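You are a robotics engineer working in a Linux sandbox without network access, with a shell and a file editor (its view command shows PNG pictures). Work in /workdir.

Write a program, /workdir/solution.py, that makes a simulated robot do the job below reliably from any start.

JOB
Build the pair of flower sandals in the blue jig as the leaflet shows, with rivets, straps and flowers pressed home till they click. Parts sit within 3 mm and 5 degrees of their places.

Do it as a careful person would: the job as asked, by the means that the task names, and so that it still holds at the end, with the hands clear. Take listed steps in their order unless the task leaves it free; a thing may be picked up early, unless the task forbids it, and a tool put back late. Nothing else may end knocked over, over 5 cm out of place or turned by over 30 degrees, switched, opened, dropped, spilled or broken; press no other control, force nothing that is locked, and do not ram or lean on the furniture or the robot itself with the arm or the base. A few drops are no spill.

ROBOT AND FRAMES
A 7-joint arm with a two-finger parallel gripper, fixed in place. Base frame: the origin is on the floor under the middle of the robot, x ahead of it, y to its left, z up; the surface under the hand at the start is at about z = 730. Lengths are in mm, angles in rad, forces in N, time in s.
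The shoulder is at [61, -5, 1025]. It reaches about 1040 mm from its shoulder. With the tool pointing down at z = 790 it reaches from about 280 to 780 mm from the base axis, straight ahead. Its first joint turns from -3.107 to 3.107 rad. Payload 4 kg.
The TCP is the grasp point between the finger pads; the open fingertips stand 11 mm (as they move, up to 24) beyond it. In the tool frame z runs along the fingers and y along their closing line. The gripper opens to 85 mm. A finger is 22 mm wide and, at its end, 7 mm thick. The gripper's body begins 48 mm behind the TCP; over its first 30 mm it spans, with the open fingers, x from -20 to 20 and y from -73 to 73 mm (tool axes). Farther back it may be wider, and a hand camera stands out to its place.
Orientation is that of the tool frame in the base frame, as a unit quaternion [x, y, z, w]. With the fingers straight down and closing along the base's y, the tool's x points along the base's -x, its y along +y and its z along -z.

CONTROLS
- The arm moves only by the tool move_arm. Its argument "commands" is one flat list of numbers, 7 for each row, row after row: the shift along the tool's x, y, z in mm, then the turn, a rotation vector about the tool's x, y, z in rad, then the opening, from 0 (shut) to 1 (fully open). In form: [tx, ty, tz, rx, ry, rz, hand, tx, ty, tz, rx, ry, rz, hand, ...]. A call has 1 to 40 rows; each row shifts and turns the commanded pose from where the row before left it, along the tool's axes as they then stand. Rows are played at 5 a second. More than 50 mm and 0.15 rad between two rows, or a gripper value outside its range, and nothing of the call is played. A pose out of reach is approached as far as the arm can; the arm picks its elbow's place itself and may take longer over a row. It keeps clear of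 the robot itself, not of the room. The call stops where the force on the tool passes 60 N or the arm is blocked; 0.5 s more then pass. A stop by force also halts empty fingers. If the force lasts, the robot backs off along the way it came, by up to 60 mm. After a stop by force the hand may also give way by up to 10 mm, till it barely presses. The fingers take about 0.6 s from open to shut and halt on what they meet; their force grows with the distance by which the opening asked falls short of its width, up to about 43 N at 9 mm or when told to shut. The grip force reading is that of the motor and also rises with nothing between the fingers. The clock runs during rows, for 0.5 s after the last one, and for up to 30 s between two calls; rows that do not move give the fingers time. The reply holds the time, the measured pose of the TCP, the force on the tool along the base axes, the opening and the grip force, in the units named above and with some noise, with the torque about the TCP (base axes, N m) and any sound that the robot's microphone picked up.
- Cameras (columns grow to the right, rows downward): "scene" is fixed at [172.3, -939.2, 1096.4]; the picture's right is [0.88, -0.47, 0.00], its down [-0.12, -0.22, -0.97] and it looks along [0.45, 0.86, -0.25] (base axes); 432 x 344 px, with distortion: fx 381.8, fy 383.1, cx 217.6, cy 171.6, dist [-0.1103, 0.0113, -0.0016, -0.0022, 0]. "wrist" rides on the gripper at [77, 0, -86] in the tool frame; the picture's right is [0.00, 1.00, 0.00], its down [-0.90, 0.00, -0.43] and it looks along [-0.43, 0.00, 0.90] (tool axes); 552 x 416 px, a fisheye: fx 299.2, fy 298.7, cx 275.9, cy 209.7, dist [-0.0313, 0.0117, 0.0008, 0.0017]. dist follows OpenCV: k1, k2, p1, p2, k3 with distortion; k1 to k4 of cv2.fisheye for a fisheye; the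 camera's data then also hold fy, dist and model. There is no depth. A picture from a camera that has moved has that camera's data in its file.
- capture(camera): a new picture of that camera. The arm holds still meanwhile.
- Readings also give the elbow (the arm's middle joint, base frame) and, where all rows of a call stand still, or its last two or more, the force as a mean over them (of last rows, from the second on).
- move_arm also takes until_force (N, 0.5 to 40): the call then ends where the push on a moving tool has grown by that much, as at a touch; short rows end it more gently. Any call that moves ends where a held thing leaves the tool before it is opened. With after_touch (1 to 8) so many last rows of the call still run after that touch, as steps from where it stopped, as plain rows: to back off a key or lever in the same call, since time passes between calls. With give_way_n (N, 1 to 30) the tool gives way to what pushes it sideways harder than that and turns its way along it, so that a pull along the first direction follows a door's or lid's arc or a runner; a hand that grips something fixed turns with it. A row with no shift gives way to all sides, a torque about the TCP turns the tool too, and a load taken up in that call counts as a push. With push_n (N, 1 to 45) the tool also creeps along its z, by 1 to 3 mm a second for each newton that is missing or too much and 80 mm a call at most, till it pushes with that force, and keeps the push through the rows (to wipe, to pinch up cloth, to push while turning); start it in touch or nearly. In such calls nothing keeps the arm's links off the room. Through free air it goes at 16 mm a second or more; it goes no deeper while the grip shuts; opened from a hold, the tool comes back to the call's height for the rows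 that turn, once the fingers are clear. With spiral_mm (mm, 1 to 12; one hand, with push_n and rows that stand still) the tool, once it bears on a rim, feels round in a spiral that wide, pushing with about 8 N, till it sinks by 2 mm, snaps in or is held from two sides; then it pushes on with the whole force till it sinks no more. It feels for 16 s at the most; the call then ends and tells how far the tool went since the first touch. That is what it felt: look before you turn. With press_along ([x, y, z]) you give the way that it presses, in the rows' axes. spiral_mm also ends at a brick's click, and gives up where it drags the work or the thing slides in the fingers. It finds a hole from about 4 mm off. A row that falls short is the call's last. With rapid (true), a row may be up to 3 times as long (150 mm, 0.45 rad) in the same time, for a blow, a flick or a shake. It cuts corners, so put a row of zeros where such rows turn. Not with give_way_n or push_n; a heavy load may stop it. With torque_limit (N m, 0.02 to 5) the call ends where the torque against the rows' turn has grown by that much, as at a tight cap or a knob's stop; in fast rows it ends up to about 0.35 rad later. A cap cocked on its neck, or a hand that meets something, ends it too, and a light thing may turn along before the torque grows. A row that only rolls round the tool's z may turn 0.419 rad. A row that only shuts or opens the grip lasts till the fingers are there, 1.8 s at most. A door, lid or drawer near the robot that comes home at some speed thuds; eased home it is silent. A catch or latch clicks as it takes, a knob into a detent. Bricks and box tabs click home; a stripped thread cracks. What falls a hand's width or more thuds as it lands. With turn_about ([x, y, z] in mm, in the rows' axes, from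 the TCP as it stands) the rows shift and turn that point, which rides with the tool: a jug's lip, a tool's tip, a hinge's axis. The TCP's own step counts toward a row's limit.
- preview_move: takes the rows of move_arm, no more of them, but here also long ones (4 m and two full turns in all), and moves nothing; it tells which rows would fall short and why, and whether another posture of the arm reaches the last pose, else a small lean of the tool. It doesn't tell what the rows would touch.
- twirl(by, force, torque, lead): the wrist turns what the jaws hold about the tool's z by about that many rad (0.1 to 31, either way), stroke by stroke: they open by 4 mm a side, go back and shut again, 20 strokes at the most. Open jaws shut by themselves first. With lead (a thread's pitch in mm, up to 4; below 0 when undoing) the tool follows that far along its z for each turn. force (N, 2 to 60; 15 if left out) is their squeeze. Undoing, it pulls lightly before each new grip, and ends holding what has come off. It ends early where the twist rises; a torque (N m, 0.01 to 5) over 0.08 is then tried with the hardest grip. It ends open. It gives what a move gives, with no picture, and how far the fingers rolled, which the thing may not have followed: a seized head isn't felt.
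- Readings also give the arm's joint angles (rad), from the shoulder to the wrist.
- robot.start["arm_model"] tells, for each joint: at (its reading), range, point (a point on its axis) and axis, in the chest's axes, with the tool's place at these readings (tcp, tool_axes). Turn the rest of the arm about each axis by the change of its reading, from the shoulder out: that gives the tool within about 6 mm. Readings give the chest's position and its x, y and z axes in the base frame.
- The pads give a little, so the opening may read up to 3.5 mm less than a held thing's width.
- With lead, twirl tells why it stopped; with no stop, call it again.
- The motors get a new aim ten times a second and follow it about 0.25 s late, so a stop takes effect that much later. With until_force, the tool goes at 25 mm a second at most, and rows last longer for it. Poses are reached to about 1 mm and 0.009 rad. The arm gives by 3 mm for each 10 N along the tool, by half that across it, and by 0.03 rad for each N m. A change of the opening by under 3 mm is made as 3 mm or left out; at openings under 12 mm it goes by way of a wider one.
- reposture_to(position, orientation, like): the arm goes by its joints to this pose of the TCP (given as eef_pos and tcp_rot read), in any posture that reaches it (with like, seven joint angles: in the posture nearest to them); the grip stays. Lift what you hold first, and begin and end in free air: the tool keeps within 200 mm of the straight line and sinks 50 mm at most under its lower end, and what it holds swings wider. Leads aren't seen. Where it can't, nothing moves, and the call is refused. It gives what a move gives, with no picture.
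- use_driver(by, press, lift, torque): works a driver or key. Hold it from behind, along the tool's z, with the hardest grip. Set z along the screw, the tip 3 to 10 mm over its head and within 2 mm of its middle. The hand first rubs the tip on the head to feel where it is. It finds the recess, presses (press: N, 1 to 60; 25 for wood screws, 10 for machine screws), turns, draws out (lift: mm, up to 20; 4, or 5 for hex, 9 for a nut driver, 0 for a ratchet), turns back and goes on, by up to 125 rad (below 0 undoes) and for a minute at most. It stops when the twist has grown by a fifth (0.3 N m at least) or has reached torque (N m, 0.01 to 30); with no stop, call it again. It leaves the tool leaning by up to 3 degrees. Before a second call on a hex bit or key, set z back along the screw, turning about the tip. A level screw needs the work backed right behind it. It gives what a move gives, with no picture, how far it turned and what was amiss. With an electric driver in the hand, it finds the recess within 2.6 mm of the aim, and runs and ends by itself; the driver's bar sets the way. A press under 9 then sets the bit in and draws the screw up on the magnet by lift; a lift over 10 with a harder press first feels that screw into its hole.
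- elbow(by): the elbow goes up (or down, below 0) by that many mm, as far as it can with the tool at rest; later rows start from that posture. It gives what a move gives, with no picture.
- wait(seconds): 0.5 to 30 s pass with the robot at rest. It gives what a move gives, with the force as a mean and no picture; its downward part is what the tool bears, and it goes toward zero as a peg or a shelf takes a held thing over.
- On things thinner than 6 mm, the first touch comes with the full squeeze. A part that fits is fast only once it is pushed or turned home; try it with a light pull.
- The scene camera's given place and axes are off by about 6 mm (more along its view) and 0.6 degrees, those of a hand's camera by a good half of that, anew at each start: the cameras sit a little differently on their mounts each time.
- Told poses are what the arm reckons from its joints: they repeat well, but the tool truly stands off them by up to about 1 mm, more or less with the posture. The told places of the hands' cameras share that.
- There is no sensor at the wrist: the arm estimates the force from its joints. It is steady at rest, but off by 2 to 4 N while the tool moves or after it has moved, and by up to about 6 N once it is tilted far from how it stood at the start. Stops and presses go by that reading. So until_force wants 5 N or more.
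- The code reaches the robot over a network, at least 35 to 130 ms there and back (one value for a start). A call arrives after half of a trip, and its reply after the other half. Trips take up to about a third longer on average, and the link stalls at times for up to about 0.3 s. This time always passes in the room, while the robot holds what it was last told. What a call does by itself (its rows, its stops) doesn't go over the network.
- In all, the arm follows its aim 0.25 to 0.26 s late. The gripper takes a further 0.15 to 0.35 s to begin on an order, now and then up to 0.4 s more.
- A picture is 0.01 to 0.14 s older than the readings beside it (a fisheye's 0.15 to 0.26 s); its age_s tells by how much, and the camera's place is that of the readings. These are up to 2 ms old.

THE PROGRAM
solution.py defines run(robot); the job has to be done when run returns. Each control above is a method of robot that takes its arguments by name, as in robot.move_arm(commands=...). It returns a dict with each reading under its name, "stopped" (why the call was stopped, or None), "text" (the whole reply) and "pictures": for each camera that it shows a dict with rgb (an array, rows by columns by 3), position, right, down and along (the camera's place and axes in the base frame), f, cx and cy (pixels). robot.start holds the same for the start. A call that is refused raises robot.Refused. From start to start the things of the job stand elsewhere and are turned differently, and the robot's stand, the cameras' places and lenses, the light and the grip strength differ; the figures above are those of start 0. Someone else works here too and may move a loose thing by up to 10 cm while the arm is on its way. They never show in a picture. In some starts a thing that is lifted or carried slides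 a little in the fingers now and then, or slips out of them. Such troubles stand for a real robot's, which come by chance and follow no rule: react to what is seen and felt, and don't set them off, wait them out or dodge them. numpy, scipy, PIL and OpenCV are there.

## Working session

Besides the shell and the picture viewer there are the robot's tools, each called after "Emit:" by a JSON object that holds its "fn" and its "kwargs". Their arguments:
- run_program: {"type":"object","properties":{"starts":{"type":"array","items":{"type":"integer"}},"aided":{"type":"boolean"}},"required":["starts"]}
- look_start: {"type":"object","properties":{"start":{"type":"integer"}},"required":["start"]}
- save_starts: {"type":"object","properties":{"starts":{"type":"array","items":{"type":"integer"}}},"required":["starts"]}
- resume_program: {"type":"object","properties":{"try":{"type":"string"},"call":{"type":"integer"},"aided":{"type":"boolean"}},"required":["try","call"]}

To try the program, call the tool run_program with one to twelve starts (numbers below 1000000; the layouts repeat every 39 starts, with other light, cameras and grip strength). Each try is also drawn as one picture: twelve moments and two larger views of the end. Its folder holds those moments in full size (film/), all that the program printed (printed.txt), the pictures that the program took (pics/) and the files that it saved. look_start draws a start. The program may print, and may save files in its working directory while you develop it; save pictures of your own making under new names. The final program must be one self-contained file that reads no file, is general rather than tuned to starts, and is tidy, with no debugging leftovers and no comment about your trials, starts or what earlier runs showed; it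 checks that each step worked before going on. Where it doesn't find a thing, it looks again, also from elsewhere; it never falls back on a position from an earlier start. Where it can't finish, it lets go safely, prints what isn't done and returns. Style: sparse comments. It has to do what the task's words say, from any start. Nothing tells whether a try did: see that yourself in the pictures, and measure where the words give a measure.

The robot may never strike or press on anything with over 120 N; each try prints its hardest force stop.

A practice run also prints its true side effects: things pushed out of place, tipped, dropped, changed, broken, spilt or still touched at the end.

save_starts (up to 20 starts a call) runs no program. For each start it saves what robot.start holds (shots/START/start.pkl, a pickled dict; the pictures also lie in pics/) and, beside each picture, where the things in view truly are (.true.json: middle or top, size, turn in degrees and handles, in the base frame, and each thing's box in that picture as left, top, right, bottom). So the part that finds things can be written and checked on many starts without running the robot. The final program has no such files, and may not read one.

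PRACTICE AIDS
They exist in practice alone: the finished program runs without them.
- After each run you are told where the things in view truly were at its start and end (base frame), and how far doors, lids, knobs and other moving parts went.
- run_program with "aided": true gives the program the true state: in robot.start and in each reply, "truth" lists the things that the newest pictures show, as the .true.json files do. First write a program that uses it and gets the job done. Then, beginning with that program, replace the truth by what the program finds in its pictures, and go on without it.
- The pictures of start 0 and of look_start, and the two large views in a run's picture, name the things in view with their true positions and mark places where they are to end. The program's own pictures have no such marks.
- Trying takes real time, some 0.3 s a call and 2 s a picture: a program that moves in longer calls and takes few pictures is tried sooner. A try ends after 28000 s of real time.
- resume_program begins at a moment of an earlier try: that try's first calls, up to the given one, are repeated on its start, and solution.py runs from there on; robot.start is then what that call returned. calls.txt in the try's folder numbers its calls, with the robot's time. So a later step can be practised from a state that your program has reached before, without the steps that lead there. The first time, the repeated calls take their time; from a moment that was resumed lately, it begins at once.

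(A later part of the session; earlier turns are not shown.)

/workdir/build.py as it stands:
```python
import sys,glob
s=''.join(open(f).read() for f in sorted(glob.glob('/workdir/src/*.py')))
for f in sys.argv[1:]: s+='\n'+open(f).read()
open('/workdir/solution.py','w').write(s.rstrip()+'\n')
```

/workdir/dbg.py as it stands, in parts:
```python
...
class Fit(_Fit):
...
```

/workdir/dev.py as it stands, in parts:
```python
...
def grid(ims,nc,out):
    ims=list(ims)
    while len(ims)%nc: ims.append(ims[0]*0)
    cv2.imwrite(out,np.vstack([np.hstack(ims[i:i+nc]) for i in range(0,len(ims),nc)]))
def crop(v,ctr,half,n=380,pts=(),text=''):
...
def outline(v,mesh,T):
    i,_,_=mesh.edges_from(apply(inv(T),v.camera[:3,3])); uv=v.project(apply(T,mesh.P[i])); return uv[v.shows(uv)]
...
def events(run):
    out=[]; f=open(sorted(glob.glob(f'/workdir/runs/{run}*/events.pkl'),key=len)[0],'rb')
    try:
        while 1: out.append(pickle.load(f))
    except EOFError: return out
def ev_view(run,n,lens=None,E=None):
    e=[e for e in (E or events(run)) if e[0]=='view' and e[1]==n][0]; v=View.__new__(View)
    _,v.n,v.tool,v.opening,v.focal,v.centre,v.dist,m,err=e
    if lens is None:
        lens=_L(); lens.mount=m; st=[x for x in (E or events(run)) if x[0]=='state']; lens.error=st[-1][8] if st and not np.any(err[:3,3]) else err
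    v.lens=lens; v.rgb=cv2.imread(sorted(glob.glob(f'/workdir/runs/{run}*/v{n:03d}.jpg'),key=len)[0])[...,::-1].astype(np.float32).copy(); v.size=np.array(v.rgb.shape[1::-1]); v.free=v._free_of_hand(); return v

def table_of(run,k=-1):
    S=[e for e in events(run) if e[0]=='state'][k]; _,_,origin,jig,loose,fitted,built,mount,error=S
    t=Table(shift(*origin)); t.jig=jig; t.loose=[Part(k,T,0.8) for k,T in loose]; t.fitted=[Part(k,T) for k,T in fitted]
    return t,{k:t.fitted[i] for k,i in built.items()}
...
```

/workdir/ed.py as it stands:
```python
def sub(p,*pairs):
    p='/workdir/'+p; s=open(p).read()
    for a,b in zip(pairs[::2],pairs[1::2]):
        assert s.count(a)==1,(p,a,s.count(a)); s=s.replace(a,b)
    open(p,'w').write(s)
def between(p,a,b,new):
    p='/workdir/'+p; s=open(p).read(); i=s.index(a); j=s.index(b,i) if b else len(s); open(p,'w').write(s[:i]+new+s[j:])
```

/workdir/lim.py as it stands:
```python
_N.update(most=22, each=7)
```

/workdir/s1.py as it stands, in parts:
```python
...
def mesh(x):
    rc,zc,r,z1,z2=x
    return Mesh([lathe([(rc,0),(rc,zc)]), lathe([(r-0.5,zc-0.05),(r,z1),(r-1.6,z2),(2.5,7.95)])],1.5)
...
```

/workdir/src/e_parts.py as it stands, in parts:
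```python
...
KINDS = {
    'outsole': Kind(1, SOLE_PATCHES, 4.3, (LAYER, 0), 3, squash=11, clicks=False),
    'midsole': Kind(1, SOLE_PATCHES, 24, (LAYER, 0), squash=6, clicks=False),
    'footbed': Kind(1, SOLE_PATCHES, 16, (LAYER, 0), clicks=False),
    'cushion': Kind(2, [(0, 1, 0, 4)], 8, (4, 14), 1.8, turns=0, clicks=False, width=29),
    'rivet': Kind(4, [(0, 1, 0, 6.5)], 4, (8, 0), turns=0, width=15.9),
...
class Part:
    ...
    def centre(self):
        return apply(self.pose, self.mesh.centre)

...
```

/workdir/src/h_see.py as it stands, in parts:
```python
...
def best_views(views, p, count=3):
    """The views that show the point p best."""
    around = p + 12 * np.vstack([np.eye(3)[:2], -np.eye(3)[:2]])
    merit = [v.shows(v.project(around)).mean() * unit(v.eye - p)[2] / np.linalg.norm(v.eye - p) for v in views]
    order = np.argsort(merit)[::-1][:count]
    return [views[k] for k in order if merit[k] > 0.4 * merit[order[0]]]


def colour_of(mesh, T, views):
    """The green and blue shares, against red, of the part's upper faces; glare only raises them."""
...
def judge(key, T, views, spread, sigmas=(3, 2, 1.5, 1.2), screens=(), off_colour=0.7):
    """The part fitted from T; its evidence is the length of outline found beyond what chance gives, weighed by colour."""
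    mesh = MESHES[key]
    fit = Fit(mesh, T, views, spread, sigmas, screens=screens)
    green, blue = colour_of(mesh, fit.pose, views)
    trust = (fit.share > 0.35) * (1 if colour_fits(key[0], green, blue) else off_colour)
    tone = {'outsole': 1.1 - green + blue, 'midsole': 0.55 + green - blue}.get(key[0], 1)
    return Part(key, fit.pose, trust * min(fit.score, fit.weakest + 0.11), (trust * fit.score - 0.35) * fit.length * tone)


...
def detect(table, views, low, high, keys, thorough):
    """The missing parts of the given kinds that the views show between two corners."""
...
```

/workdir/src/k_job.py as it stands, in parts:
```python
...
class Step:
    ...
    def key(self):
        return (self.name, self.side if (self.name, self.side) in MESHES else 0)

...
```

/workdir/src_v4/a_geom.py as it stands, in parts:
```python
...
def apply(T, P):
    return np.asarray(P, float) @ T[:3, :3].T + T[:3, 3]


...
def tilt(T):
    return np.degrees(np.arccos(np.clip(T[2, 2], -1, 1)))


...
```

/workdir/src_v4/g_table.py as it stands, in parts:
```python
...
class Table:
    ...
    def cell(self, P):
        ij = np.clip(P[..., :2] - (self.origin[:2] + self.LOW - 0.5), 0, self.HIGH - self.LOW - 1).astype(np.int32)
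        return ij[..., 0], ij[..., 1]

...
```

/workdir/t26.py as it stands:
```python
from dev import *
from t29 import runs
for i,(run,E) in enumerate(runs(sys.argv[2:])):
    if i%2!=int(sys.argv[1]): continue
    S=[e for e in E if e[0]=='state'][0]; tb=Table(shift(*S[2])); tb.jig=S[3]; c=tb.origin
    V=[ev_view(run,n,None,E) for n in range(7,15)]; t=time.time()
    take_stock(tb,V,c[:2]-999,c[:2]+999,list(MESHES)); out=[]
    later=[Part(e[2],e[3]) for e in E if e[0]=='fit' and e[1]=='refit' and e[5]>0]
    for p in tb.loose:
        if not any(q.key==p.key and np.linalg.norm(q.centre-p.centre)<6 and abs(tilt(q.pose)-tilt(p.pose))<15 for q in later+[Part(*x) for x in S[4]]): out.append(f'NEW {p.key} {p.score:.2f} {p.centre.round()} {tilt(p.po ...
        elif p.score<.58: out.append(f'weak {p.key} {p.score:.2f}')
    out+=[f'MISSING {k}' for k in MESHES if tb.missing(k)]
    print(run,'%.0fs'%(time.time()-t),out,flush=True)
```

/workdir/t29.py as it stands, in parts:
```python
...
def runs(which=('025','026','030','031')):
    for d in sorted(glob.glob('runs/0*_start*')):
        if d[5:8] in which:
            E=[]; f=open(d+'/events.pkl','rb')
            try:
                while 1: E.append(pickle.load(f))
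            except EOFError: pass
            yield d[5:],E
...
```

```bash
cd /workdir && sleep 200; cat /tmp/a.txt; cat > t30.py <<'EOF'
from dev import *
import dev
J=dev.judge; C=[]
def judge2(*a,**k):
    r=J(*a,**k); C.append(r); return r
dev.judge=judge2
for run in ('026_start41','026_start15'):
    E=events(run); t,_=table_of(run,0); key=('flower',0); p=max([q for q in t.loose if q.key==key],key=lambda q:tilt(q.pose)); print(p.centre,tilt(p.pose)); t.loose.remove(p); p=p.centre
    V=[ev_view(run,n,None,E) for n in range(7,15)]
    for th in (False,True):
        C.clear(); F=detect(t,V,p[:2]-60,p[:2]+60,[key],th)
        print(th,[(f.centre.round(),round(tilt(f.pose)),'%.2f'%f.score) for f in F],' '.join('t%.0f:%.2f/%.0f'%(tilt(c.pose),c.score,c.evidence) for c in sorted(C,key=lambda c:-c.score)[:30:2]))
EOF
python3 t30.py
```

```text
026_start15 17s []
026_start17 51s ["weak ('instep strap', 0) 0.56"]
026_start19 16s []
026_start45 16s []
030_start20 79s ["weak ('heel strap', 0) 0.55", "weak ('instep strap', 0) 0.54"]
030_start22 67s ["NEW ('heel strap', 0) 0.69 [ 407. -458.  746.] 84"]
030_start24 19s []
030_start26 74s ["NEW ('instep strap', 0) 0.71 [681. 447. 770.] 10", "MISSING ('heel strap', 0)"]
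030_start28 18s []
031_start22 62s []
031_start26 59s ["MISSING ('heel strap', 0)"]
031_start43 17s []
031_start56 47s []
031_start67 48s []
[ 309.47 -103.83  741.53] 48.69088531762659
False [(array([ 309., -104.,  741.]), 47, '0.61')] t47:0.61/37 t47:0.61/36 t47:0.61/36 t48:0.61/35 t48:0.61/37 t49:0.61/35 t49:0.60/35 t48:0.60/35 t48:0.60/34 t48:0.60/35 t48:0.60/33 t49:0.60/35 t46:0.60/33 t46:0.60/33 t48:0.59/33
True [(array([ 310., -104.,  740.]), 121, '0.61')] t60:0.62/36 t59:0.62/37 t121:0.62/37 t59:0.62/36 t120:0.62/36 t60:0.62/35 t59:0.62/35 t120:0.62/36 t60:0.62/35 t121:0.61/37 t120:0.61/36 t121:0.61/35 t47:0.61/36 t120:0.61/36 t121:0.61/36
[309.96 -91.19 740.9 ] 48.82280726278565
False [(array([310., -91., 741.]), 49, '0.67')] t49:0.67/44 t48:0.67/44 t48:0.67/45 t48:0.67/43 t49:0.67/43 t48:0.66/42 t48:0.66/39 t48:0.61/32 t29:0.60/35 t29:0.60/35 t30:0.59/34 t31:0.59/33 t33:0.58/32 t47:0.55/27 t47:0.53/25
True [(array([310., -91., 741.]), 49, '0.67')] t49:0.67/44 t48:0.67/44 t49:0.67/44 t48:0.66/42 t131:0.65/41 t131:0.65/40 t131:0.65/41 t131:0.65/40 t131:0.65/41 t132:0.65/41 t131:0.65/40 t132:0.65/40 t131:0.65/41 t132:0.65/41 t131:0.65/40
```

```bash
cd /workdir && python3 - <<'EOF'
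from ed import *
sub('src/h_see.py','''    tone = {''','''    if tilt(fit.pose) > max(KINDS[key[0]].rests[0] + 35, 90):
        trust *= 0.9
    tone = {''')
EOF
cat > t31.py <<'EOF'
from dev import *
import dev
J=dev.judge; C=[]
def judge2(*a,**k):
    r=J(*a,**k); C.append(r); return r
dev.judge=judge2
E=events('031_start26'); T=[e for e in E if e[0]=='fit' and e[1]=='refit' and e[4][-1]==163][0][3]; true=Part(('heel strap',0),T); p=true.centre; ims=[]
for run,ns in (('030_start26',range(7,15)),('031_start26',range(7,15)),('031_start26',range(98,101)),('031_start26',range(161,164))):
    E=events(run); t,_=table_of(run,0); t.loose=[q for q in t.loose if np.linalg.norm(q.centre-p)>50 and q.name!='instep strap']
    V=[ev_view(run,n,None,E) for n in ns]; B=best_views(V,p)
    f=Fit(true.mesh,T,B,[2,2,2,.05,.05,.05],(2,1.5,1.2)); P=apply(f.pose,true.mesh.surface); ab=P[:,2]-cv2.erode(t.fixed,np.ones((5,5),np.uint8))[t.cell(P)]
    print(len(B),'true %.2f/%.2f sh %.2f'%(f.score,f.weakest,f.share),colour_of(true.mesh,f.pose,B),'pen',np.mean(ab<-3).round(2),ab.min().round(1))
    C.clear(); F=detect(t,V,p[:2]-60,p[:2]+60,[true.key,('instep strap',0)],True); print([(q.name,q.centre.round(),round(tilt(q.pose)),'%.2f'%q.score,len(best_views(V,q.centre))) for q in F])
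    for v in B[:2]: ims.append(crop(v,p,55,370,[(outline(v,true.mesh,f.pose),(255,0,0))]+[(outline(v,q.mesh,q.pose),(0,0,255)) for q in F if q.key!=true.key]))
grid(ims,4,'/tmp/m.png')
EOF
python3 t31.py
```

```text
2 true 0.65/0.58 sh 1.00 [0.91 0.72] pen 0.0 1.9
[('heel strap', array([680., 458., 746.]), 70, '0.66', 2)]
2 true 0.64/0.58 sh 1.00 [0.92 0.72] pen 0.0 1.6
[('heel strap', array([680., 459., 746.]), 70, '0.64', 2)]
3 true 0.66/0.60 sh 1.00 [0.9 0.7] pen 0.0 0.5
[('heel strap', array([681., 459., 744.]), 70, '0.66', 3)]
3 true 0.68/0.66 sh 1.00 [0.91 0.72] pen 0.0 -0.3
[('heel strap', array([682., 459., 743.]), 70, '0.68', 3)]
```

View /tmp/m.png

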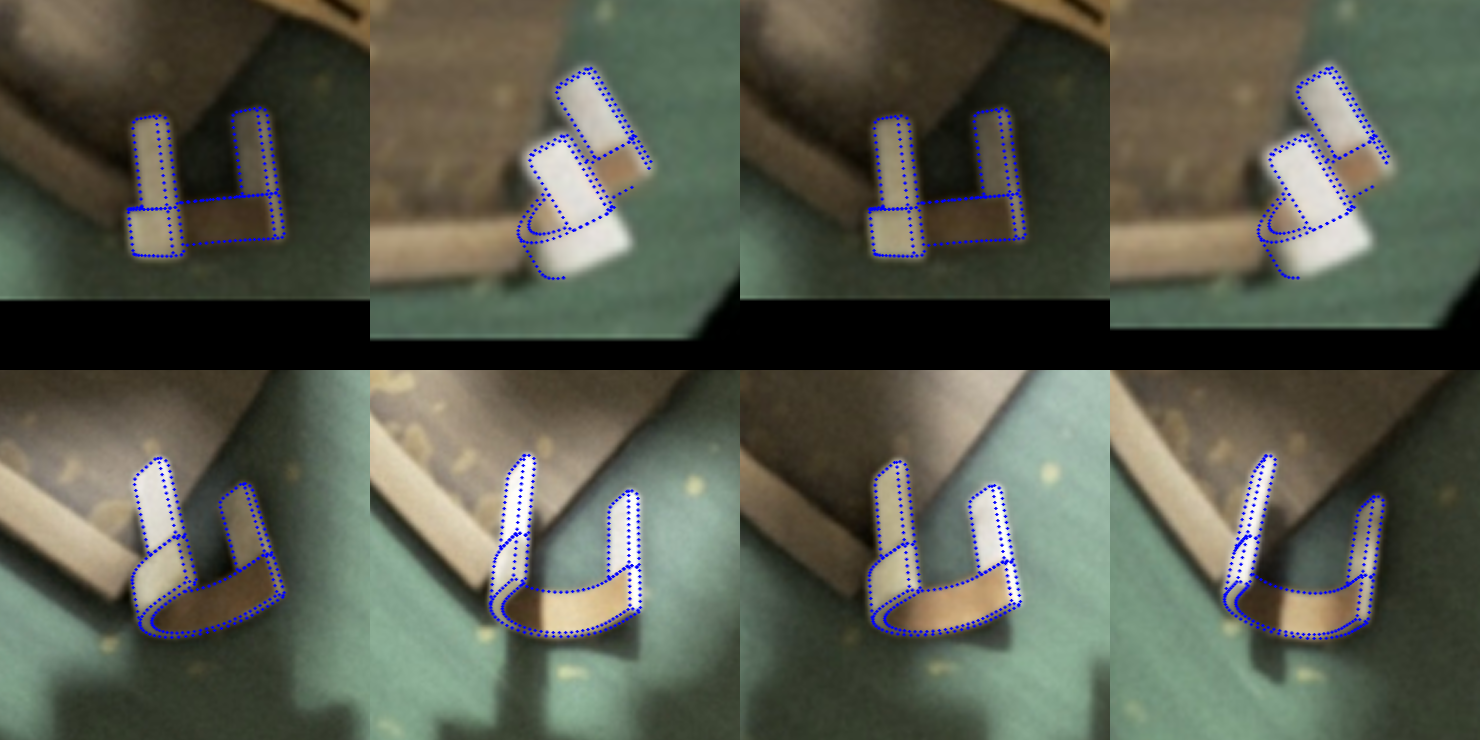

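```bash
cd /workdir && python3 - <<'EOF'
from ed import *
sub('src/h_see.py','''    if tilt(fit.pose) > max(KINDS[key[0]].rests[0] + 35, 90):
        trust *= 0.9
''','''    overturned = tilt(fit.pose) > max(KINDS[key[0]].rests[0] + 35, 90)
    trust *= (0.9 if overturned else 1) * (0.8 if len(views) < 2 else 1)
''')
sub('t26.py',"enumerate(runs(sys.argv[2:]))","enumerate(r for r in runs() if r[0][1:3]+'_'+r[0][9:] in sys.argv[2:])")
EOF
A="26_41 30_26 31_26 26_15 30_28 31_46 25_1 25_10"; python3 t26.py 0 $A > /tmp/a.txt 2>&1 & python3 t26.py 1 $A; wait; cat /tmp/a.txt
```

```text
025_start10 13s []
026_start41 33s []
030_start28 14s []
031_start46 14s []
025_start1 56s []
026_start15 13s []
030_start26 76s ["NEW ('instep strap', 0) 0.59 [304. 197. 742.] 61"]
031_start26 81s ["NEW ('instep strap', 0) 0.57 [ 298. -362.  756.] 19"]
```

```bash
cd /workdir; python3 build.py dbg.py lim.py && python3 -c "import solution" && cp -r src src_v5
```

```text
(no output)
```

Emit:
{"fn": "run_program", "kwargs": {"starts": [65,80,45,40,42,44,47,48,49,92,55,62]}}

```text
start 65: the program ran to its end; ended at 942 s after 738 calls; force stops 0; side effects: none; picture: runs/032_start65/film.png
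truly, at the start (base frame, mm): left outsole middle [585.0, 175.0, 755.0], turned -90.0 degrees; left midsole middle [585.0, 275.0, 743.0], turned -90.0 degrees; left footbed middle [593.0, 454.0, 742.0], turned 180.0 degrees; heel cushion middle [370.0, 60.0, 749.0], turned -90.0 degrees; right outsole middle [585.0, -165.0, 755.0], turned -90.0 degrees; right midsole middle [585.0, -265.0, 743.0], turned -90.0 degrees; right footbed middle [564.0, -400.0, 743.0], turned -68.0 degrees; heel cushion middle [370.0, -50.0, 749.0], turned -90.0 degrees; sole rivet middle [478.0, -179.0, 743.0], turned -163.0 degrees; sole rivet middle [425.0, 71.0, 743.0], turned 142.0 degrees; toe strap middle [469.0, 142.0, 748.0], turned -150.0 degrees; flower button middle [371.0, 256.0, 745.0], turned 20.0 degrees; instep strap middle [304.0, 197.0, 742.0], turned 113.0 degrees; heel strap middle [681.0, 459.0, 744.0], turned 118.0 degrees; sole rivet middle [409.0, -182.0, 743.0], turned -134.0 degrees; sole rivet middle [414.0, -139.0, 743.0], turned -140.0 degrees
truly, at the end (base frame, mm): left outsole middle [571.0, 52.0, 769.0], turned -90.0 degrees; left midsole middle [571.0, 52.0, 765.0], turned -89.0 degrees; left footbed middle [571.0, 52.0, 773.0], turned -89.0 degrees; heel cushion middle [531.0, 52.0, 779.0], turned 29.0 degrees; right outsole middle [571.0, -42.0, 769.0], turned -90.0 degrees; right midsole middle [571.0, -43.0, 765.0], turned -90.0 degrees; right footbed middle [572.0, -42.0, 773.0], turned -89.0 degrees; heel cushion middle [531.0, -43.0, 779.0], turned 31.0 degrees; sole rivet middle [531.0, -43.0, 785.0], turned -15.0 degrees; sole rivet middle [530.0, 52.0, 785.0], turned 161.0 degrees; toe strap middle [599.0, 51.0, 788.0], turned 91.0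 degrees; flower button middle [599.0, 51.0, 809.0], turned -90.0 degrees; instep strap middle [565.0, 54.0, 792.0], turned -89.0 degrees; heel strap middle [524.0, -43.0, 789.0], turned -90.0 degrees; toe strap middle [599.0, -41.0, 788.0], turned -89.0 degrees; flower button middle [599.0, -41.0, 809.0], turned 89.0 degrees
fitted 20 t 942 wall 1865 ['fingers did not close on part', 'part is not where it was']

start 80: the program ran to its end; ended at 935 s after 734 calls; force stops 0; side effects: none; picture: runs/032_start80/film.png
truly, at the start (base frame, mm): left outsole middle [585.0, 175.0, 755.0], turned -90.0 degrees; left midsole middle [585.0, 275.0, 743.0], turned -90.0 degrees; left footbed middle [609.0, 390.0, 743.0], turned 4.0 degrees; heel cushion middle [370.0, 60.0, 749.0], turned -90.0 degrees; right outsole middle [585.0, -165.0, 755.0], turned -90.0 degrees; right midsole middle [538.0, -266.0, 743.0], turned 113.0 degrees; right footbed middle [535.0, -454.0, 741.0], turned -31.0 degrees; heel cushion middle [370.0, -50.0, 749.0], turned -90.0 degrees; sole rivet middle [471.0, 137.0, 743.0], turned 53.0 degrees; sole rivet middle [469.0, -186.0, 743.0], turned 99.0 degrees; toe strap middle [401.0, 127.0, 748.0], turned -5.0 degrees; flower button middle [309.0, -104.0, 741.0], turned -153.0 degrees; instep strap middle [386.0, 272.0, 747.0], turned 20.0 degrees; heel strap middle [412.0, 416.0, 747.0], turned -123.0 degrees; sole rivet middle [443.0, 69.0, 743.0], turned -16.0 degrees; sole rivet middle [430.0, -75.0, 743.0], turned -90.0 degrees
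truly, at the end (base frame, mm): left outsole middle [571.0, 51.0, 769.0], turned -90.0 degrees; left midsole middle [572.0, 52.0, 765.0], turned -90.0 degrees; left footbed middle [572.0, 52.0, 773.0], turned -90.0 degrees; heel cushion middle [531.0, 52.0, 779.0], turned -180.0 degrees; right outsole middle [572.0, -42.0, 769.0], turned -90.0 degrees; right midsole middle [572.0, -42.0, 765.0], turned -90.0 degrees; right footbed middle [572.0, -42.0, 773.0], turned -90.0 degrees; heel cushion middle [531.0, -42.0, 779.0], turned 177.0 degrees; toe strap middle [600.0, 50.0, 788.0], turned -90.0 degrees; flower button middle [600.0, 50.0, 809.0], turned 91.0 degrees; instep strap middle [565.0, -44.0, 792.0], turned -91.0 degrees; heel strap middle [525.0, 51.0, 789.0], turned -90.0 degrees; sole rivet middle [531.0, 52.0, 785.0], turned -18.0 degrees; sole rivet middle [531.0, -42.0, 785.0], turned 61.0 degrees; toe strap middle [599.0, -41.0, 788.0], turned -91.0 degrees; flower button middle [599.0, -41.0, 809.0], turned 150.0 degrees
fitted 20 t 935 wall 1844 []

start 45: the program ran to its end; ended at 861 s after 708 calls; force stops 0; side effects: none; picture: runs/032_start45/film.png
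truly, at the start (base frame, mm): left outsole middle [635.0, 225.0, 755.0], turned -90.0 degrees; left midsole middle [635.0, 325.0, 743.0], turned -90.0 degrees; left footbed middle [597.0, 490.0, 743.0], turned -14.0 degrees; heel cushion middle [420.0, 110.0, 749.0], turned -90.0 degrees; right outsole middle [635.0, -115.0, 755.0], turned -90.0 degrees; right midsole middle [635.0, -215.0, 743.0], turned -90.0 degrees; right footbed middle [623.0, -387.0, 743.0], turned 60.0 degrees; heel cushion middle [420.0, 0.0, 749.0], turned -90.0 degrees; sole rivet middle [471.0, -10.0, 743.0], turned -120.0 degrees; sole rivet middle [427.0, 70.0, 743.0], turned -115.0 degrees; toe strap middle [505.0, 225.0, 758.0], turned -90.0 degrees; flower button middle [466.0, 283.0, 745.0], turned 155.0 degrees; instep strap middle [408.0, 316.0, 747.0], turned 68.0 degrees; heel strap middle [489.0, 409.0, 759.0], turned 158.0 degrees; sole rivet middle [489.0, 149.0, 743.0], turned -69.0 degrees; sole rivet middle [473.0, -152.0, 743.0], turned 3.0 degrees
truly, at the end (base frame, mm): left outsole middle [621.0, 103.0, 769.0], turned -90.0 degrees; left midsole middle [621.0, 103.0, 765.0], turned -90.0 degrees; left footbed middle [621.0, 103.0, 773.0], turned -90.0 degrees; heel cushion middle [581.0, 103.0, 779.0], turned -93.0 degrees; right outsole middle [621.0, 9.0, 769.0], turned -91.0 degrees; right midsole middle [621.0, 9.0, 765.0], turned -91.0 degrees; right footbed middle [622.0, 9.0, 773.0], turned -91.0 degrees; heel cushion middle [581.0, 9.0, 779.0], turned -62.0 degrees; sole rivet middle [581.0, 9.0, 785.0], turned 179.0 degrees; toe strap middle [649.0, 102.0, 788.0], turned -90.0 degrees; flower button middle [649.0, 102.0, 809.0], turned 93.0 degrees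; instep strap middle [615.0, 105.0, 792.0], turned -90.0 degrees; heel strap middle [574.0, 104.0, 789.0], turned -91.0 degrees; sole rivet middle [580.0, 103.0, 785.0], turned -107.0 degrees; toe strap middle [649.0, 10.0, 788.0], turned 89.0 degrees; flower button middle [649.0, 10.0, 809.0], turned 33.0 degrees
fitted 20 t 861 wall 1688 ['part is not where it was']

start 40: the program ran to its end; ended at 962 s after 794 calls; force stops 0; side effects: none; picture: runs/032_start40/film.png
truly, at the start (base frame, mm): left outsole middle [585.0, 225.0, 755.0], turned -90.0 degrees; left midsole middle [585.0, 325.0, 743.0], turned -90.0 degrees; left footbed middle [585.0, 425.0, 743.0], turned -90.0 degrees; heel cushion middle [370.0, 110.0, 749.0], turned -90.0 degrees; right outsole middle [585.0, -115.0, 755.0], turned -90.0 degrees; right midsole middle [559.0, -205.0, 743.0], turned 93.0 degrees; right footbed middle [378.0, -319.0, 743.0], turned -10.0 degrees; heel cushion middle [370.0, 0.0, 749.0], turned -90.0 degrees; sole rivet middle [460.0, 121.0, 743.0], turned -176.0 degrees; sole rivet middle [389.0, 150.0, 743.0], turned 78.0 degrees; toe strap middle [384.0, 55.0, 748.0], turned 170.0 degrees; flower button middle [338.0, 328.0, 745.0], turned 97.0 degrees; instep strap middle [332.0, 283.0, 747.0], turned -19.0 degrees; heel strap middle [446.0, 454.0, 747.0], turned 14.0 degrees; sole rivet middle [453.0, 208.0, 743.0], turned -158.0 degrees; sole rivet middle [398.0, -40.0, 743.0], turned -33.0 degrees
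truly, at the end (base frame, mm): left outsole middle [572.0, 102.0, 769.0], turned -90.0 degrees; left midsole middle [572.0, 102.0, 765.0], turned -90.0 degrees; left footbed middle [572.0, 102.0, 773.0], turned -90.0 degrees; heel cushion middle [531.0, 102.0, 779.0], turned -21.0 degrees; right outsole middle [571.0, 8.0, 769.0], turned -90.0 degrees; right midsole middle [572.0, 8.0, 765.0], turned -90.0 degrees; right footbed middle [572.0, 8.0, 773.0], turned -90.0 degrees; heel cushion middle [531.0, 8.0, 779.0], turned -66.0 degrees; sole rivet middle [531.0, 102.0, 785.0], turned -176.0 degrees; toe strap middle [600.0, 100.0, 788.0], turned -90.0 degrees; flower button middle [600.0, 9.0, 809.0], turned 90.0 degrees; instep strap middle [566.0, 104.0, 792.0], turned -90.0 degrees; heel strap middle [525.0, 102.0, 789.0], turned -90.0 degrees; sole rivet middle [531.0, 8.0, 785.0], turned -34.0 degrees; toe strap middle [600.0, 9.0, 788.0], turned -90.0 degrees; flower button middle [600.0, 100.0, 809.0], turned 30.0 degrees
fitted 20 t 962 wall 2005 ['part is not where it was']

start 42: the program ran to its end; ended at 1047 s after 807 calls; force stops 0; side effects: none; picture: runs/032_start42/film.png
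truly, at the start (base frame, mm): left outsole middle [685.0, 225.0, 755.0], turned -90.0 degrees; left midsole middle [685.0, 325.0, 743.0], turned -90.0 degrees; left footbed middle [466.0, 418.0, 743.0], turned -175.0 degrees; heel cushion middle [470.0, 110.0, 749.0], turned -90.0 degrees; right outsole middle [685.0, -115.0, 755.0], turned -90.0 degrees; right midsole middle [685.0, -215.0, 743.0], turned -90.0 degrees; right footbed middle [599.0, -399.0, 741.0], turned 77.0 degrees; heel cushion middle [470.0, 0.0, 749.0], turned -90.0 degrees; sole rivet middle [549.0, 84.0, 743.0], turned -130.0 degrees; sole rivet middle [501.0, 191.0, 743.0], turned -89.0 degrees; toe strap middle [545.0, 172.0, 748.0], turned -62.0 degrees; flower button middle [547.0, 308.0, 745.0], turned -155.0 degrees; instep strap middle [420.0, 301.0, 747.0], turned -35.0 degrees; heel strap middle [677.0, 431.0, 747.0], turned -169.0 degrees; sole rivet middle [594.0, 264.0, 743.0], turned -152.0 degrees; sole rivet middle [592.0, -121.0, 743.0], turned 132.0 degrees
truly, at the end (base frame, mm): left outsole middle [672.0, 102.0, 769.0], turned -91.0 degrees; left midsole middle [672.0, 102.0, 765.0], turned -91.0 degrees; left footbed middle [672.0, 102.0, 773.0], turned -91.0 degrees; heel cushion middle [632.0, 103.0, 779.0], turned -34.0 degrees; right outsole middle [671.0, 8.0, 769.0], turned -90.0 degrees; right midsole middle [672.0, 8.0, 765.0], turned -90.0 degrees; right footbed middle [671.0, 8.0, 773.0], turned -90.0 degrees; heel cushion middle [630.0, 8.0, 779.0], turned 148.0 degrees; sole rivet middle [631.0, 103.0, 785.0], turned 169.0 degrees; toe strap middle [700.0, 100.0, 788.0], turned -91.0 degrees; flower button middle [700.0, 100.0, 809.0], turned -91.0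 degrees; instep strap middle [666.0, 104.0, 792.0], turned -91.0 degrees; heel strap middle [625.0, 103.0, 789.0], turned -92.0 degrees; sole rivet middle [631.0, 8.0, 785.0], turned 70.0 degrees; toe strap middle [699.0, 9.0, 788.0], turned -90.0 degrees; flower button middle [699.0, 9.0, 809.0], turned 89.0 degrees
fitted 20 t 1047 wall 2012 ['part is not where it was']

start 44: the program ran to its end; ended at 764 s after 641 calls; force stops 0; side effects: none; picture: runs/032_start44/film.png
truly, at the start (base frame, mm): left outsole middle [635.0, 275.0, 755.0], turned -90.0 degrees; left midsole middle [635.0, 375.0, 743.0], turned -90.0 degrees; left footbed middle [622.0, 497.0, 743.0], turned -162.0 degrees; heel cushion middle [420.0, 160.0, 749.0], turned -90.0 degrees; right outsole middle [635.0, -65.0, 755.0], turned -90.0 degrees; right midsole middle [635.0, -165.0, 743.0], turned -90.0 degrees; right footbed middle [565.0, -357.0, 741.0], turned -172.0 degrees; heel cushion middle [420.0, 50.0, 749.0], turned -90.0 degrees; sole rivet middle [462.0, 267.0, 743.0], turned 98.0 degrees; sole rivet middle [458.0, 193.0, 743.0], turned -87.0 degrees; toe strap middle [505.0, 275.0, 758.0], turned -90.0 degrees; flower button middle [396.0, 325.0, 745.0], turned -83.0 degrees; instep strap middle [486.0, 372.0, 747.0], turned -52.0 degrees; heel strap middle [404.0, 471.0, 747.0], turned 174.0 degrees; sole rivet middle [510.0, 58.0, 743.0], turned 75.0 degrees; sole rivet middle [438.0, 114.0, 743.0], turned 28.0 degrees
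truly, at the end (base frame, mm): left outsole middle [622.0, 152.0, 769.0], turned -91.0 degrees; left midsole middle [622.0, 153.0, 765.0], turned -91.0 degrees; left footbed middle [622.0, 153.0, 773.0], turned -91.0 degrees; heel cushion middle [582.0, 153.0, 779.0], turned -92.0 degrees; right outsole middle [621.0, 58.0, 769.0], turned -90.0 degrees; right midsole middle [622.0, 58.0, 765.0], turned -90.0 degrees; right footbed middle [622.0, 58.0, 773.0], turned -90.0 degrees; heel cushion middle [581.0, 58.0, 779.0], turned -117.0 degrees; toe strap middle [650.0, 151.0, 788.0], turned -91.0 degrees; flower button middle [650.0, 151.0, 809.0], turned -150.0 degrees; instep strap middle [616.0, 155.0, 792.0], turned -91.0 degrees; heel strap middle [575.0, 154.0, 789.0], turned -91.0 degrees; sole rivet middle [581.0, 153.0, 785.0], turned 78.0 degrees; sole rivet middle [581.0, 58.0, 785.0], turned -3.0 degrees; toe strap middle [650.0, 60.0, 788.0], turned -90.0 degrees; flower button middle [650.0, 60.0, 809.0], turned 30.0 degrees
fitted 20 t 764 wall 1542 []

start 47: the program ran to its end; ended at 988 s after 826 calls; force stops 0; side effects: none; picture: runs/032_start47/film.png
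truly, at the start (base frame, mm): left outsole middle [735.0, 175.0, 755.0], turned -90.0 degrees; left midsole middle [735.0, 275.0, 743.0], turned -90.0 degrees; left footbed middle [503.0, 359.0, 743.0], turned -1.0 degrees; heel cushion middle [520.0, 60.0, 749.0], turned -90.0 degrees; right outsole middle [735.0, -165.0, 755.0], turned -90.0 degrees; right midsole middle [735.0, -265.0, 743.0], turned -90.0 degrees; right footbed middle [732.0, -412.0, 743.0], turned -128.0 degrees; heel cushion middle [520.0, -50.0, 749.0], turned -90.0 degrees; sole rivet middle [562.0, 142.0, 743.0], turned -85.0 degrees; sole rivet middle [560.0, -183.0, 743.0], turned 1.0 degrees; toe strap middle [620.0, 171.0, 748.0], turned -44.0 degrees; flower button middle [478.0, 154.0, 745.0], turned -37.0 degrees; instep strap middle [610.0, 230.0, 747.0], turned 73.0 degrees; heel strap middle [745.0, 456.0, 741.0], turned 134.0 degrees; sole rivet middle [588.0, -113.0, 743.0], turned -25.0 degrees; sole rivet middle [580.0, -75.0, 743.0], turned -90.0 degrees
truly, at the end (base frame, mm): left outsole middle [722.0, 52.0, 769.0], turned -91.0 degrees; left midsole middle [722.0, 52.0, 765.0], turned -91.0 degrees; left footbed middle [722.0, 52.0, 773.0], turned -91.0 degrees; heel cushion middle [682.0, 53.0, 779.0], turned -63.0 degrees; right outsole middle [722.0, -42.0, 769.0], turned -89.0 degrees; right midsole middle [722.0, -42.0, 765.0], turned -89.0 degrees; right footbed middle [722.0, -42.0, 773.0], turned -89.0 degrees; heel cushion middle [682.0, -43.0, 779.0], turned -90.0 degrees; sole rivet middle [681.0, 53.0, 785.0], turned -176.0 degrees; toe strap middle [750.0, 50.0, 788.0], turned -91.0 degrees; flower button middle [750.0, 50.0, 809.0], turned 29.0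 degrees; instep strap middle [716.0, 55.0, 792.0], turned 89.0 degrees; heel strap middle [675.0, 54.0, 789.0], turned -91.0 degrees; sole rivet middle [681.0, -43.0, 785.0], turned -88.0 degrees; toe strap middle [750.0, -40.0, 788.0], turned -89.0 degrees; flower button middle [750.0, -40.0, 809.0], turned 92.0 degrees
fitted 20 t 988 wall 1969 ['part is not where it was']

start 48: the program ran to its end; ended at 950 s after 784 calls; force stops 0; side effects: none; picture: runs/032_start48/film.png
truly, at the start (base frame, mm): left outsole middle [685.0, 175.0, 755.0], turned -90.0 degrees; left midsole middle [685.0, 275.0, 743.0], turned -90.0 degrees; left footbed middle [626.0, 448.0, 743.0], turned -65.0 degrees; heel cushion middle [470.0, 60.0, 749.0], turned -90.0 degrees; right outsole middle [685.0, -165.0, 755.0], turned -90.0 degrees; right midsole middle [685.0, -265.0, 743.0], turned -90.0 degrees; right footbed middle [667.0, -454.0, 741.0], turned 60.0 degrees; heel cushion middle [470.0, -50.0, 749.0], turned -90.0 degrees; sole rivet middle [576.0, 144.0, 743.0], turned -113.0 degrees; sole rivet middle [496.0, -153.0, 743.0], turned 29.0 degrees; toe strap middle [535.0, 162.0, 748.0], turned 54.0 degrees; flower button middle [451.0, 283.0, 745.0], turned 107.0 degrees; instep strap middle [440.0, 141.0, 747.0], turned 48.0 degrees; heel strap middle [588.0, 339.0, 747.0], turned 109.0 degrees; sole rivet middle [479.0, 112.0, 743.0], turned -161.0 degrees; sole rivet middle [572.0, -191.0, 743.0], turned -25.0 degrees
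truly, at the end (base frame, mm): left outsole middle [671.0, 51.0, 769.0], turned -90.0 degrees; left midsole middle [672.0, 51.0, 765.0], turned -90.0 degrees; left footbed middle [672.0, 51.0, 773.0], turned -90.0 degrees; heel cushion middle [631.0, 51.0, 779.0], turned -119.0 degrees; right outsole middle [672.0, -42.0, 769.0], turned -89.0 degrees; right midsole middle [672.0, -42.0, 765.0], turned -89.0 degrees; right footbed middle [672.0, -42.0, 773.0], turned -89.0 degrees; heel cushion middle [631.0, -43.0, 779.0], turned -90.0 degrees; sole rivet middle [631.0, 52.0, 785.0], turned -113.0 degrees; toe strap middle [699.0, 50.0, 788.0], turned -90.0 degrees; flower button middle [699.0, 50.0, 809.0], turned 91.0 degrees; instep strap middle [666.0, -44.0, 792.0], turned -89.0 degrees; heel strap middle [625.0, 51.0, 789.0], turned -90.0 degrees; sole rivet middle [631.0, -43.0, 785.0], turned -115.0 degrees; toe strap middle [700.0, -40.0, 788.0], turned -89.0 degrees; flower button middle [700.0, -40.0, 809.0], turned -89.0 degrees
fitted 20 t 950 wall 1759 ['part is not where it was']

start 49: the program ran to its end; ended at 980 s after 754 calls; force stops 0; side effects: none; picture: runs/032_start49/film.png
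truly, at the start (base frame, mm): left outsole middle [635.0, 325.0, 755.0], turned -90.0 degrees; left midsole middle [635.0, 425.0, 743.0], turned -90.0 degrees; left footbed middle [447.0, 614.0, 740.0], turned -104.0 degrees; heel cushion middle [420.0, 210.0, 749.0], turned -90.0 degrees; right outsole middle [635.0, -15.0, 755.0], turned -90.0 degrees; right midsole middle [635.0, -115.0, 743.0], turned -90.0 degrees; right footbed middle [498.0, -296.0, 742.0], turned 158.0 degrees; heel cushion middle [420.0, 100.0, 749.0], turned -90.0 degrees; sole rivet middle [491.0, 345.0, 743.0], turned -46.0 degrees; sole rivet middle [434.0, -42.0, 743.0], turned 170.0 degrees; toe strap middle [488.0, 286.0, 748.0], turned -149.0 degrees; flower button middle [390.0, 263.0, 745.0], turned -72.0 degrees; instep strap middle [426.0, 422.0, 747.0], turned -118.0 degrees; heel strap middle [464.0, 496.0, 747.0], turned -159.0 degrees; sole rivet middle [475.0, 104.0, 743.0], turned -86.0 degrees; sole rivet middle [439.0, 52.0, 743.0], turned -65.0 degrees
truly, at the end (base frame, mm): left outsole middle [621.0, 203.0, 769.0], turned -90.0 degrees; left midsole middle [621.0, 203.0, 765.0], turned -90.0 degrees; left footbed middle [621.0, 203.0, 773.0], turned -90.0 degrees; heel cushion middle [581.0, 203.0, 779.0], turned -149.0 degrees; right outsole middle [621.0, 109.0, 769.0], turned -90.0 degrees; right midsole middle [622.0, 109.0, 765.0], turned -90.0 degrees; right footbed middle [621.0, 110.0, 773.0], turned -90.0 degrees; heel cushion middle [581.0, 109.0, 779.0], turned 1.0 degrees; toe strap middle [649.0, 202.0, 788.0], turned -90.0 degrees; flower button middle [649.0, 202.0, 809.0], turned 149.0 degrees; instep strap middle [615.0, 107.0, 792.0],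 turned -90.0 degrees; heel strap middle [574.0, 204.0, 789.0], turned -91.0 degrees; sole rivet middle [581.0, 203.0, 785.0], turned -118.0 degrees; sole rivet middle [581.0, 109.0, 785.0], turned -64.0 degrees; toe strap middle [649.0, 111.0, 788.0], turned -90.0 degrees; flower button middle [649.0, 111.0, 809.0], turned 90.0 degrees
fitted 20 t 980 wall 1809 ['part left fingers']

start 92: the program ran to its end; ended at 1238 s after 968 calls; force stops 0; side effects: none; picture: runs/032_start92/film.png
truly, at the start (base frame, mm): left outsole middle [685.0, 175.0, 755.0], turned -90.0 degrees; left midsole middle [567.0, 241.0, 743.0], turned -3.0 degrees; left footbed middle [623.0, 473.0, 739.0], turned -101.0 degrees; heel cushion middle [470.0, 60.0, 749.0], turned -90.0 degrees; right outsole middle [685.0, -165.0, 755.0], turned -90.0 degrees; right midsole middle [685.0, -265.0, 743.0], turned -90.0 degrees; right footbed middle [675.0, -449.0, 741.0], turned 105.0 degrees; heel cushion middle [470.0, -50.0, 749.0], turned -90.0 degrees; sole rivet middle [551.0, -107.0, 743.0], turned 14.0 degrees; sole rivet middle [782.0, 27.0, 743.0], turned -21.0 degrees; toe strap middle [504.0, 102.0, 748.0], turned -173.0 degrees; flower button middle [493.0, 261.0, 745.0], turned 81.0 degrees; instep strap middle [423.0, 237.0, 747.0], turned -80.0 degrees; heel strap middle [663.0, 379.0, 747.0], turned 161.0 degrees; sole rivet middle [592.0, -144.0, 743.0], turned -102.0 degrees; sole rivet middle [504.0, -10.0, 743.0], turned 51.0 degrees
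truly, at the end (base frame, mm): left outsole middle [671.0, 51.0, 769.0], turned -91.0 degrees; left midsole middle [671.0, 51.0, 765.0], turned -91.0 degrees; left footbed middle [671.0, 51.0, 773.0], turned -90.0 degrees; heel cushion middle [631.0, 52.0, 779.0], turned -125.0 degrees; right outsole middle [672.0, -42.0, 769.0], turned -90.0 degrees; right midsole middle [672.0, -42.0, 765.0], turned -90.0 degrees; right footbed middle [672.0, -42.0, 773.0], turned -90.0 degrees; heel cushion middle [631.0, -43.0, 779.0], turned 179.0 degrees; sole rivet middle [631.0, -43.0, 785.0], turned 13.0 degrees; toe strap middle [699.0, 50.0, 788.0], turned -90.0 degrees; flower button middle [700.0, -41.0, 809.0], turned 90.0 degrees; instep strap middle [665.0, 53.0, 792.0], turned 90.0 degrees; heel strap middle [624.0, 52.0, 789.0], turned -91.0 degrees; sole rivet middle [630.0, 52.0, 785.0], turned 54.0 degrees; toe strap middle [700.0, -41.0, 788.0], turned -90.0 degrees; flower button middle [699.0, 50.0, 809.0], turned 30.0 degrees
fitted 20 t 1238 wall 2364 ['part is not where it was', 'part left fingers', 'part left fingers', 'part left fingers', 'part left fingers', 'fingers did not close on part']

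start 55: the program ran to its end; ended at 1048 s after 840 calls; force stops 0; side effects: none; picture: runs/032_start55/film.png
truly, at the start (base frame, mm): left outsole middle [685.0, 175.0, 755.0], turned -90.0 degrees; left midsole middle [685.0, 275.0, 743.0], turned -90.0 degrees; left footbed middle [657.0, 399.0, 743.0], turned -167.0 degrees; heel cushion middle [470.0, 60.0, 749.0], turned -90.0 degrees; right outsole middle [685.0, -165.0, 755.0], turned -90.0 degrees; right midsole middle [685.0, -265.0, 743.0], turned -90.0 degrees; right footbed middle [629.0, -395.0, 743.0], turned 156.0 degrees; heel cushion middle [470.0, -50.0, 749.0], turned -90.0 degrees; sole rivet middle [590.0, -153.0, 743.0], turned 57.0 degrees; sole rivet middle [511.0, 184.0, 743.0], turned -119.0 degrees; toe strap middle [553.0, 187.0, 748.0], turned -53.0 degrees; flower button middle [419.0, -10.0, 745.0], turned -143.0 degrees; instep strap middle [413.0, 279.0, 746.0], turned -66.0 degrees; heel strap middle [550.0, 393.0, 747.0], turned 29.0 degrees; sole rivet middle [520.0, -51.0, 743.0], turned 138.0 degrees; sole rivet middle [532.0, 15.0, 743.0], turned -23.0 degrees
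truly, at the end (base frame, mm): left outsole middle [672.0, 52.0, 769.0], turned -91.0 degrees; left midsole middle [672.0, 53.0, 765.0], turned -91.0 degrees; left footbed middle [672.0, 52.0, 773.0], turned -91.0 degrees; heel cushion middle [631.0, 53.0, 779.0], turned -66.0 degrees; right outsole middle [671.0, -41.0, 769.0], turned -90.0 degrees; right midsole middle [672.0, -41.0, 765.0], turned -90.0 degrees; right footbed middle [672.0, -41.0, 773.0], turned -90.0 degrees; heel cushion middle [631.0, -41.0, 779.0], turned -59.0 degrees; toe strap middle [700.0, 51.0, 788.0], turned -91.0 degrees; flower button middle [700.0, 51.0, 809.0], turned -91.0 degrees; instep strap middle [666.0, -43.0, 792.0], turned -90.0 degrees; heel strap middle [625.0, -41.0, 789.0], turned -90.0 degrees; sole rivet middle [631.0, -42.0, 785.0], turned 115.0 degrees; sole rivet middle [631.0, 53.0, 785.0], turned -83.0 degrees; toe strap middle [700.0, -40.0, 788.0], turned -90.0 degrees; flower button middle [700.0, -40.0, 809.0], turned 149.0 degrees
fitted 20 t 1048 wall 2131 []

start 62: the program ran to its end; ended at 957 s after 726 calls; force stops 0; side effects: none; picture: runs/032_start62/film.png
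truly, at the start (base frame, mm): left outsole middle [635.0, 225.0, 755.0], turned -90.0 degrees; left midsole middle [635.0, 325.0, 743.0], turned -90.0 degrees; left footbed middle [639.0, 473.0, 743.0], turned -54.0 degrees; heel cushion middle [420.0, 110.0, 749.0], turned -90.0 degrees; right outsole middle [635.0, -115.0, 755.0], turned -90.0 degrees; right midsole middle [635.0, -215.0, 743.0], turned -90.0 degrees; right footbed middle [647.0, -396.0, 742.0], turned -44.0 degrees; heel cushion middle [420.0, 0.0, 749.0], turned -90.0 degrees; sole rivet middle [443.0, 216.0, 743.0], turned -88.0 degrees; sole rivet middle [730.0, 22.0, 743.0], turned -99.0 degrees; toe strap middle [478.0, -12.0, 748.0], turned -57.0 degrees; flower button middle [537.0, 317.0, 745.0], turned 44.0 degrees; instep strap middle [454.0, 319.0, 747.0], turned 146.0 degrees; heel strap middle [511.0, 398.0, 747.0], turned -60.0 degrees; sole rivet middle [445.0, 44.0, 743.0], turned 168.0 degrees; sole rivet middle [427.0, 171.0, 743.0], turned -139.0 degrees
truly, at the end (base frame, mm): left outsole middle [620.0, 102.0, 769.0], turned -89.0 degrees; left midsole middle [621.0, 102.0, 765.0], turned -89.0 degrees; left footbed middle [620.0, 103.0, 773.0], turned -89.0 degrees; heel cushion middle [580.0, 103.0, 779.0], turned -31.0 degrees; right outsole middle [621.0, 9.0, 769.0], turned -90.0 degrees; right midsole middle [622.0, 9.0, 765.0], turned -90.0 degrees; right footbed middle [622.0, 9.0, 773.0], turned -90.0 degrees; heel cushion middle [581.0, 9.0, 779.0], turned 0.0 degrees; sole rivet middle [581.0, 9.0, 785.0], turned 80.0 degrees; toe strap middle [648.0, 102.0, 788.0], turned 91.0 degrees; flower button middle [648.0, 102.0, 809.0], turned 151.0 degrees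; instep strap middle [614.0, 105.0, 792.0], turned -89.0 degrees; heel strap middle [573.0, 103.0, 789.0], turned -89.0 degrees; sole rivet middle [580.0, 102.0, 785.0], turned 137.0 degrees; toe strap middle [649.0, 11.0, 788.0], turned -90.0 degrees; flower button middle [649.0, 11.0, 809.0], turned 150.0 degrees
fitted 20 t 957 wall 1785 ['part is not where it was', 'part left fingers', 'part left fingers']
```

```bash
cd /workdir && python3 build.py && wc solution.py && python3 -m pyflakes solution.py; grep -nE "open\(|imwrite|pickle|truth|savez|np\.save|debug|dbg|trial|start [0-9]" solution.py | head -20; grep -c "#" solution.py; sed -n 1,80p solution.py
```

```text
 2019 12617 99567 solution.py
27
"""Builds the pair of flower sandals in the jig, guided by the hand camera."""
import collections
import contextlib
import copy
import dataclasses
import functools
import itertools

import cv2
import numpy as np
from scipy import ndimage
from scipy.interpolate import CubicSpline
from scipy.optimize import least_squares
from scipy.spatial.transform import Rotation

EX, EY, EZ = np.eye(3)


# ---------------------------------------------------------------- poses

def unit(v):
    v = np.asarray(v, float)
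    return v / np.maximum(np.linalg.norm(v, axis=-1, keepdims=True), 1e-12)


def cross(a, b):
    return a[..., [1, 2, 0]] * b[..., [2, 0, 1]] - a[..., [2, 0, 1]] * b[..., [1, 2, 0]]


def rotation(w):
    angle = np.sqrt(np.dot(w, w))
    if angle < 1e-12:
        return np.eye(3)
    x, y, z = np.asarray(w) / angle
    K = np.array([[0, -z, y], [z, 0, -x], [-y, x, 0]])
    return np.eye(3) + np.sin(angle) * K + (1 - np.cos(angle)) * K @ K


def rotations(axis, angles):
    K = np.cross(np.eye(3), axis)
    angles = np.asarray(angles, float)[..., None, None]
    return np.eye(3) + np.sin(angles) * K + (1 - np.cos(angles)) * (K @ K)


def rotvec(R):
    return Rotation.from_matrix(R).as_rotvec()


def pose(p=(0, 0, 0), R=None):
    T = np.eye(4)
    T[:3, 3] = p
    if R is not None:
        T[:3, :3] = R
    return T


def shift(x=0.0, y=0.0, z=0.0):
    return pose((x, y, z))


def turn(axis, degrees):
    return pose(R=rotation(np.radians(degrees) * np.asarray(axis, float)))


def inv(T):
    return pose(-T[:3, :3].T @ T[:3, 3], T[:3, :3].T)


def apply(T, P):
    return np.asarray(P, float) @ T[:3, :3].T + T[:3, 3]


def nudge(T, d):
    """T shifted by d[:3] and turned about its own origin by d[3:], in outer axes."""
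    return pose(T[:3, 3] + d[:3], rotation(d[3:]) @ T[:3, :3])


def gap(A, B):
    """The nudge that takes A to B."""
    return np.r_[B[:3, 3] - A[:3, 3], rotvec(B[:3, :3] @ A[:3, :3].T)]
python3.13: No module named pyflakes
```

```bash
cd /workdir && python3 st.py 032 2>&1 | tail -60
```

```text
outsole | F max 12.0 {'12T0': 2} | seated score [0.69 0.69 0.72] mis max [0.9 2.3 1.9 1.3] | held [0.65 0.65 0.67] refit [0.74 0.74 0.75] pops []
midsole | F max 11.7 {'12T0': 1} | seated score [0.59 0.79 0.8 ] mis max [1.3 6.2 1.4 1.4] | held [0.75 0.75 0.76] refit [0.71 0.74 0.75] pops []
footbed | F max 0 {} | seated score [0.71 0.73 0.74] mis max [1.4 0.4 0.6 0.4] | held [0.63 0.67 0.68] refit [0.7  0.81 0.81] pops []
cushion | F max 0 {} | seated score [0.61 0.63 0.65] mis max [0.9 1.3 2.3 0. ] | held [0.51 0.55 0.56] refit [0.61 0.75 0.76] pops []
rivet | F max 31.9 {'47T1': 48} | seated score [0.66 0.7  0.72] mis max [1.3 4.5 3.4 0. ] | held [0.58 0.6  0.6 ] refit [0.76 0.79 0.79] pops []
heel strap | F max 31.7 {'47T1': 24} | seated score [0.65 0.67 0.67] mis max [0.8 2.1 1.  1.2] | held [0.51 0.58 0.58] refit [0.57 0.58 0.63] pops []
instep strap | F max 45.2 {'47T1': 24} | seated score [0.55 0.55 0.58] mis max [3.2 3.8 3.  1.5] | held [0.43 0.47 0.49] refit [0.45 0.48 0.53] pops ['032_start40:c557']
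toe strap | F max 41.1 {'47T1': 24} | seated score [0.61 0.61 0.64] mis max [2.3 2.9 2.  1.2] | held [0.42 0.47 0.49] refit [0.51 0.51 0.55] pops []
flower | F max 35.1 {'47T1': 24} | seated score [0.26 0.35 0.38] mis max [0.6 2.4 1.3 3.7] | held [0.61 0.62 0.62] refit [0.56 0.62 0.73] pops []
```

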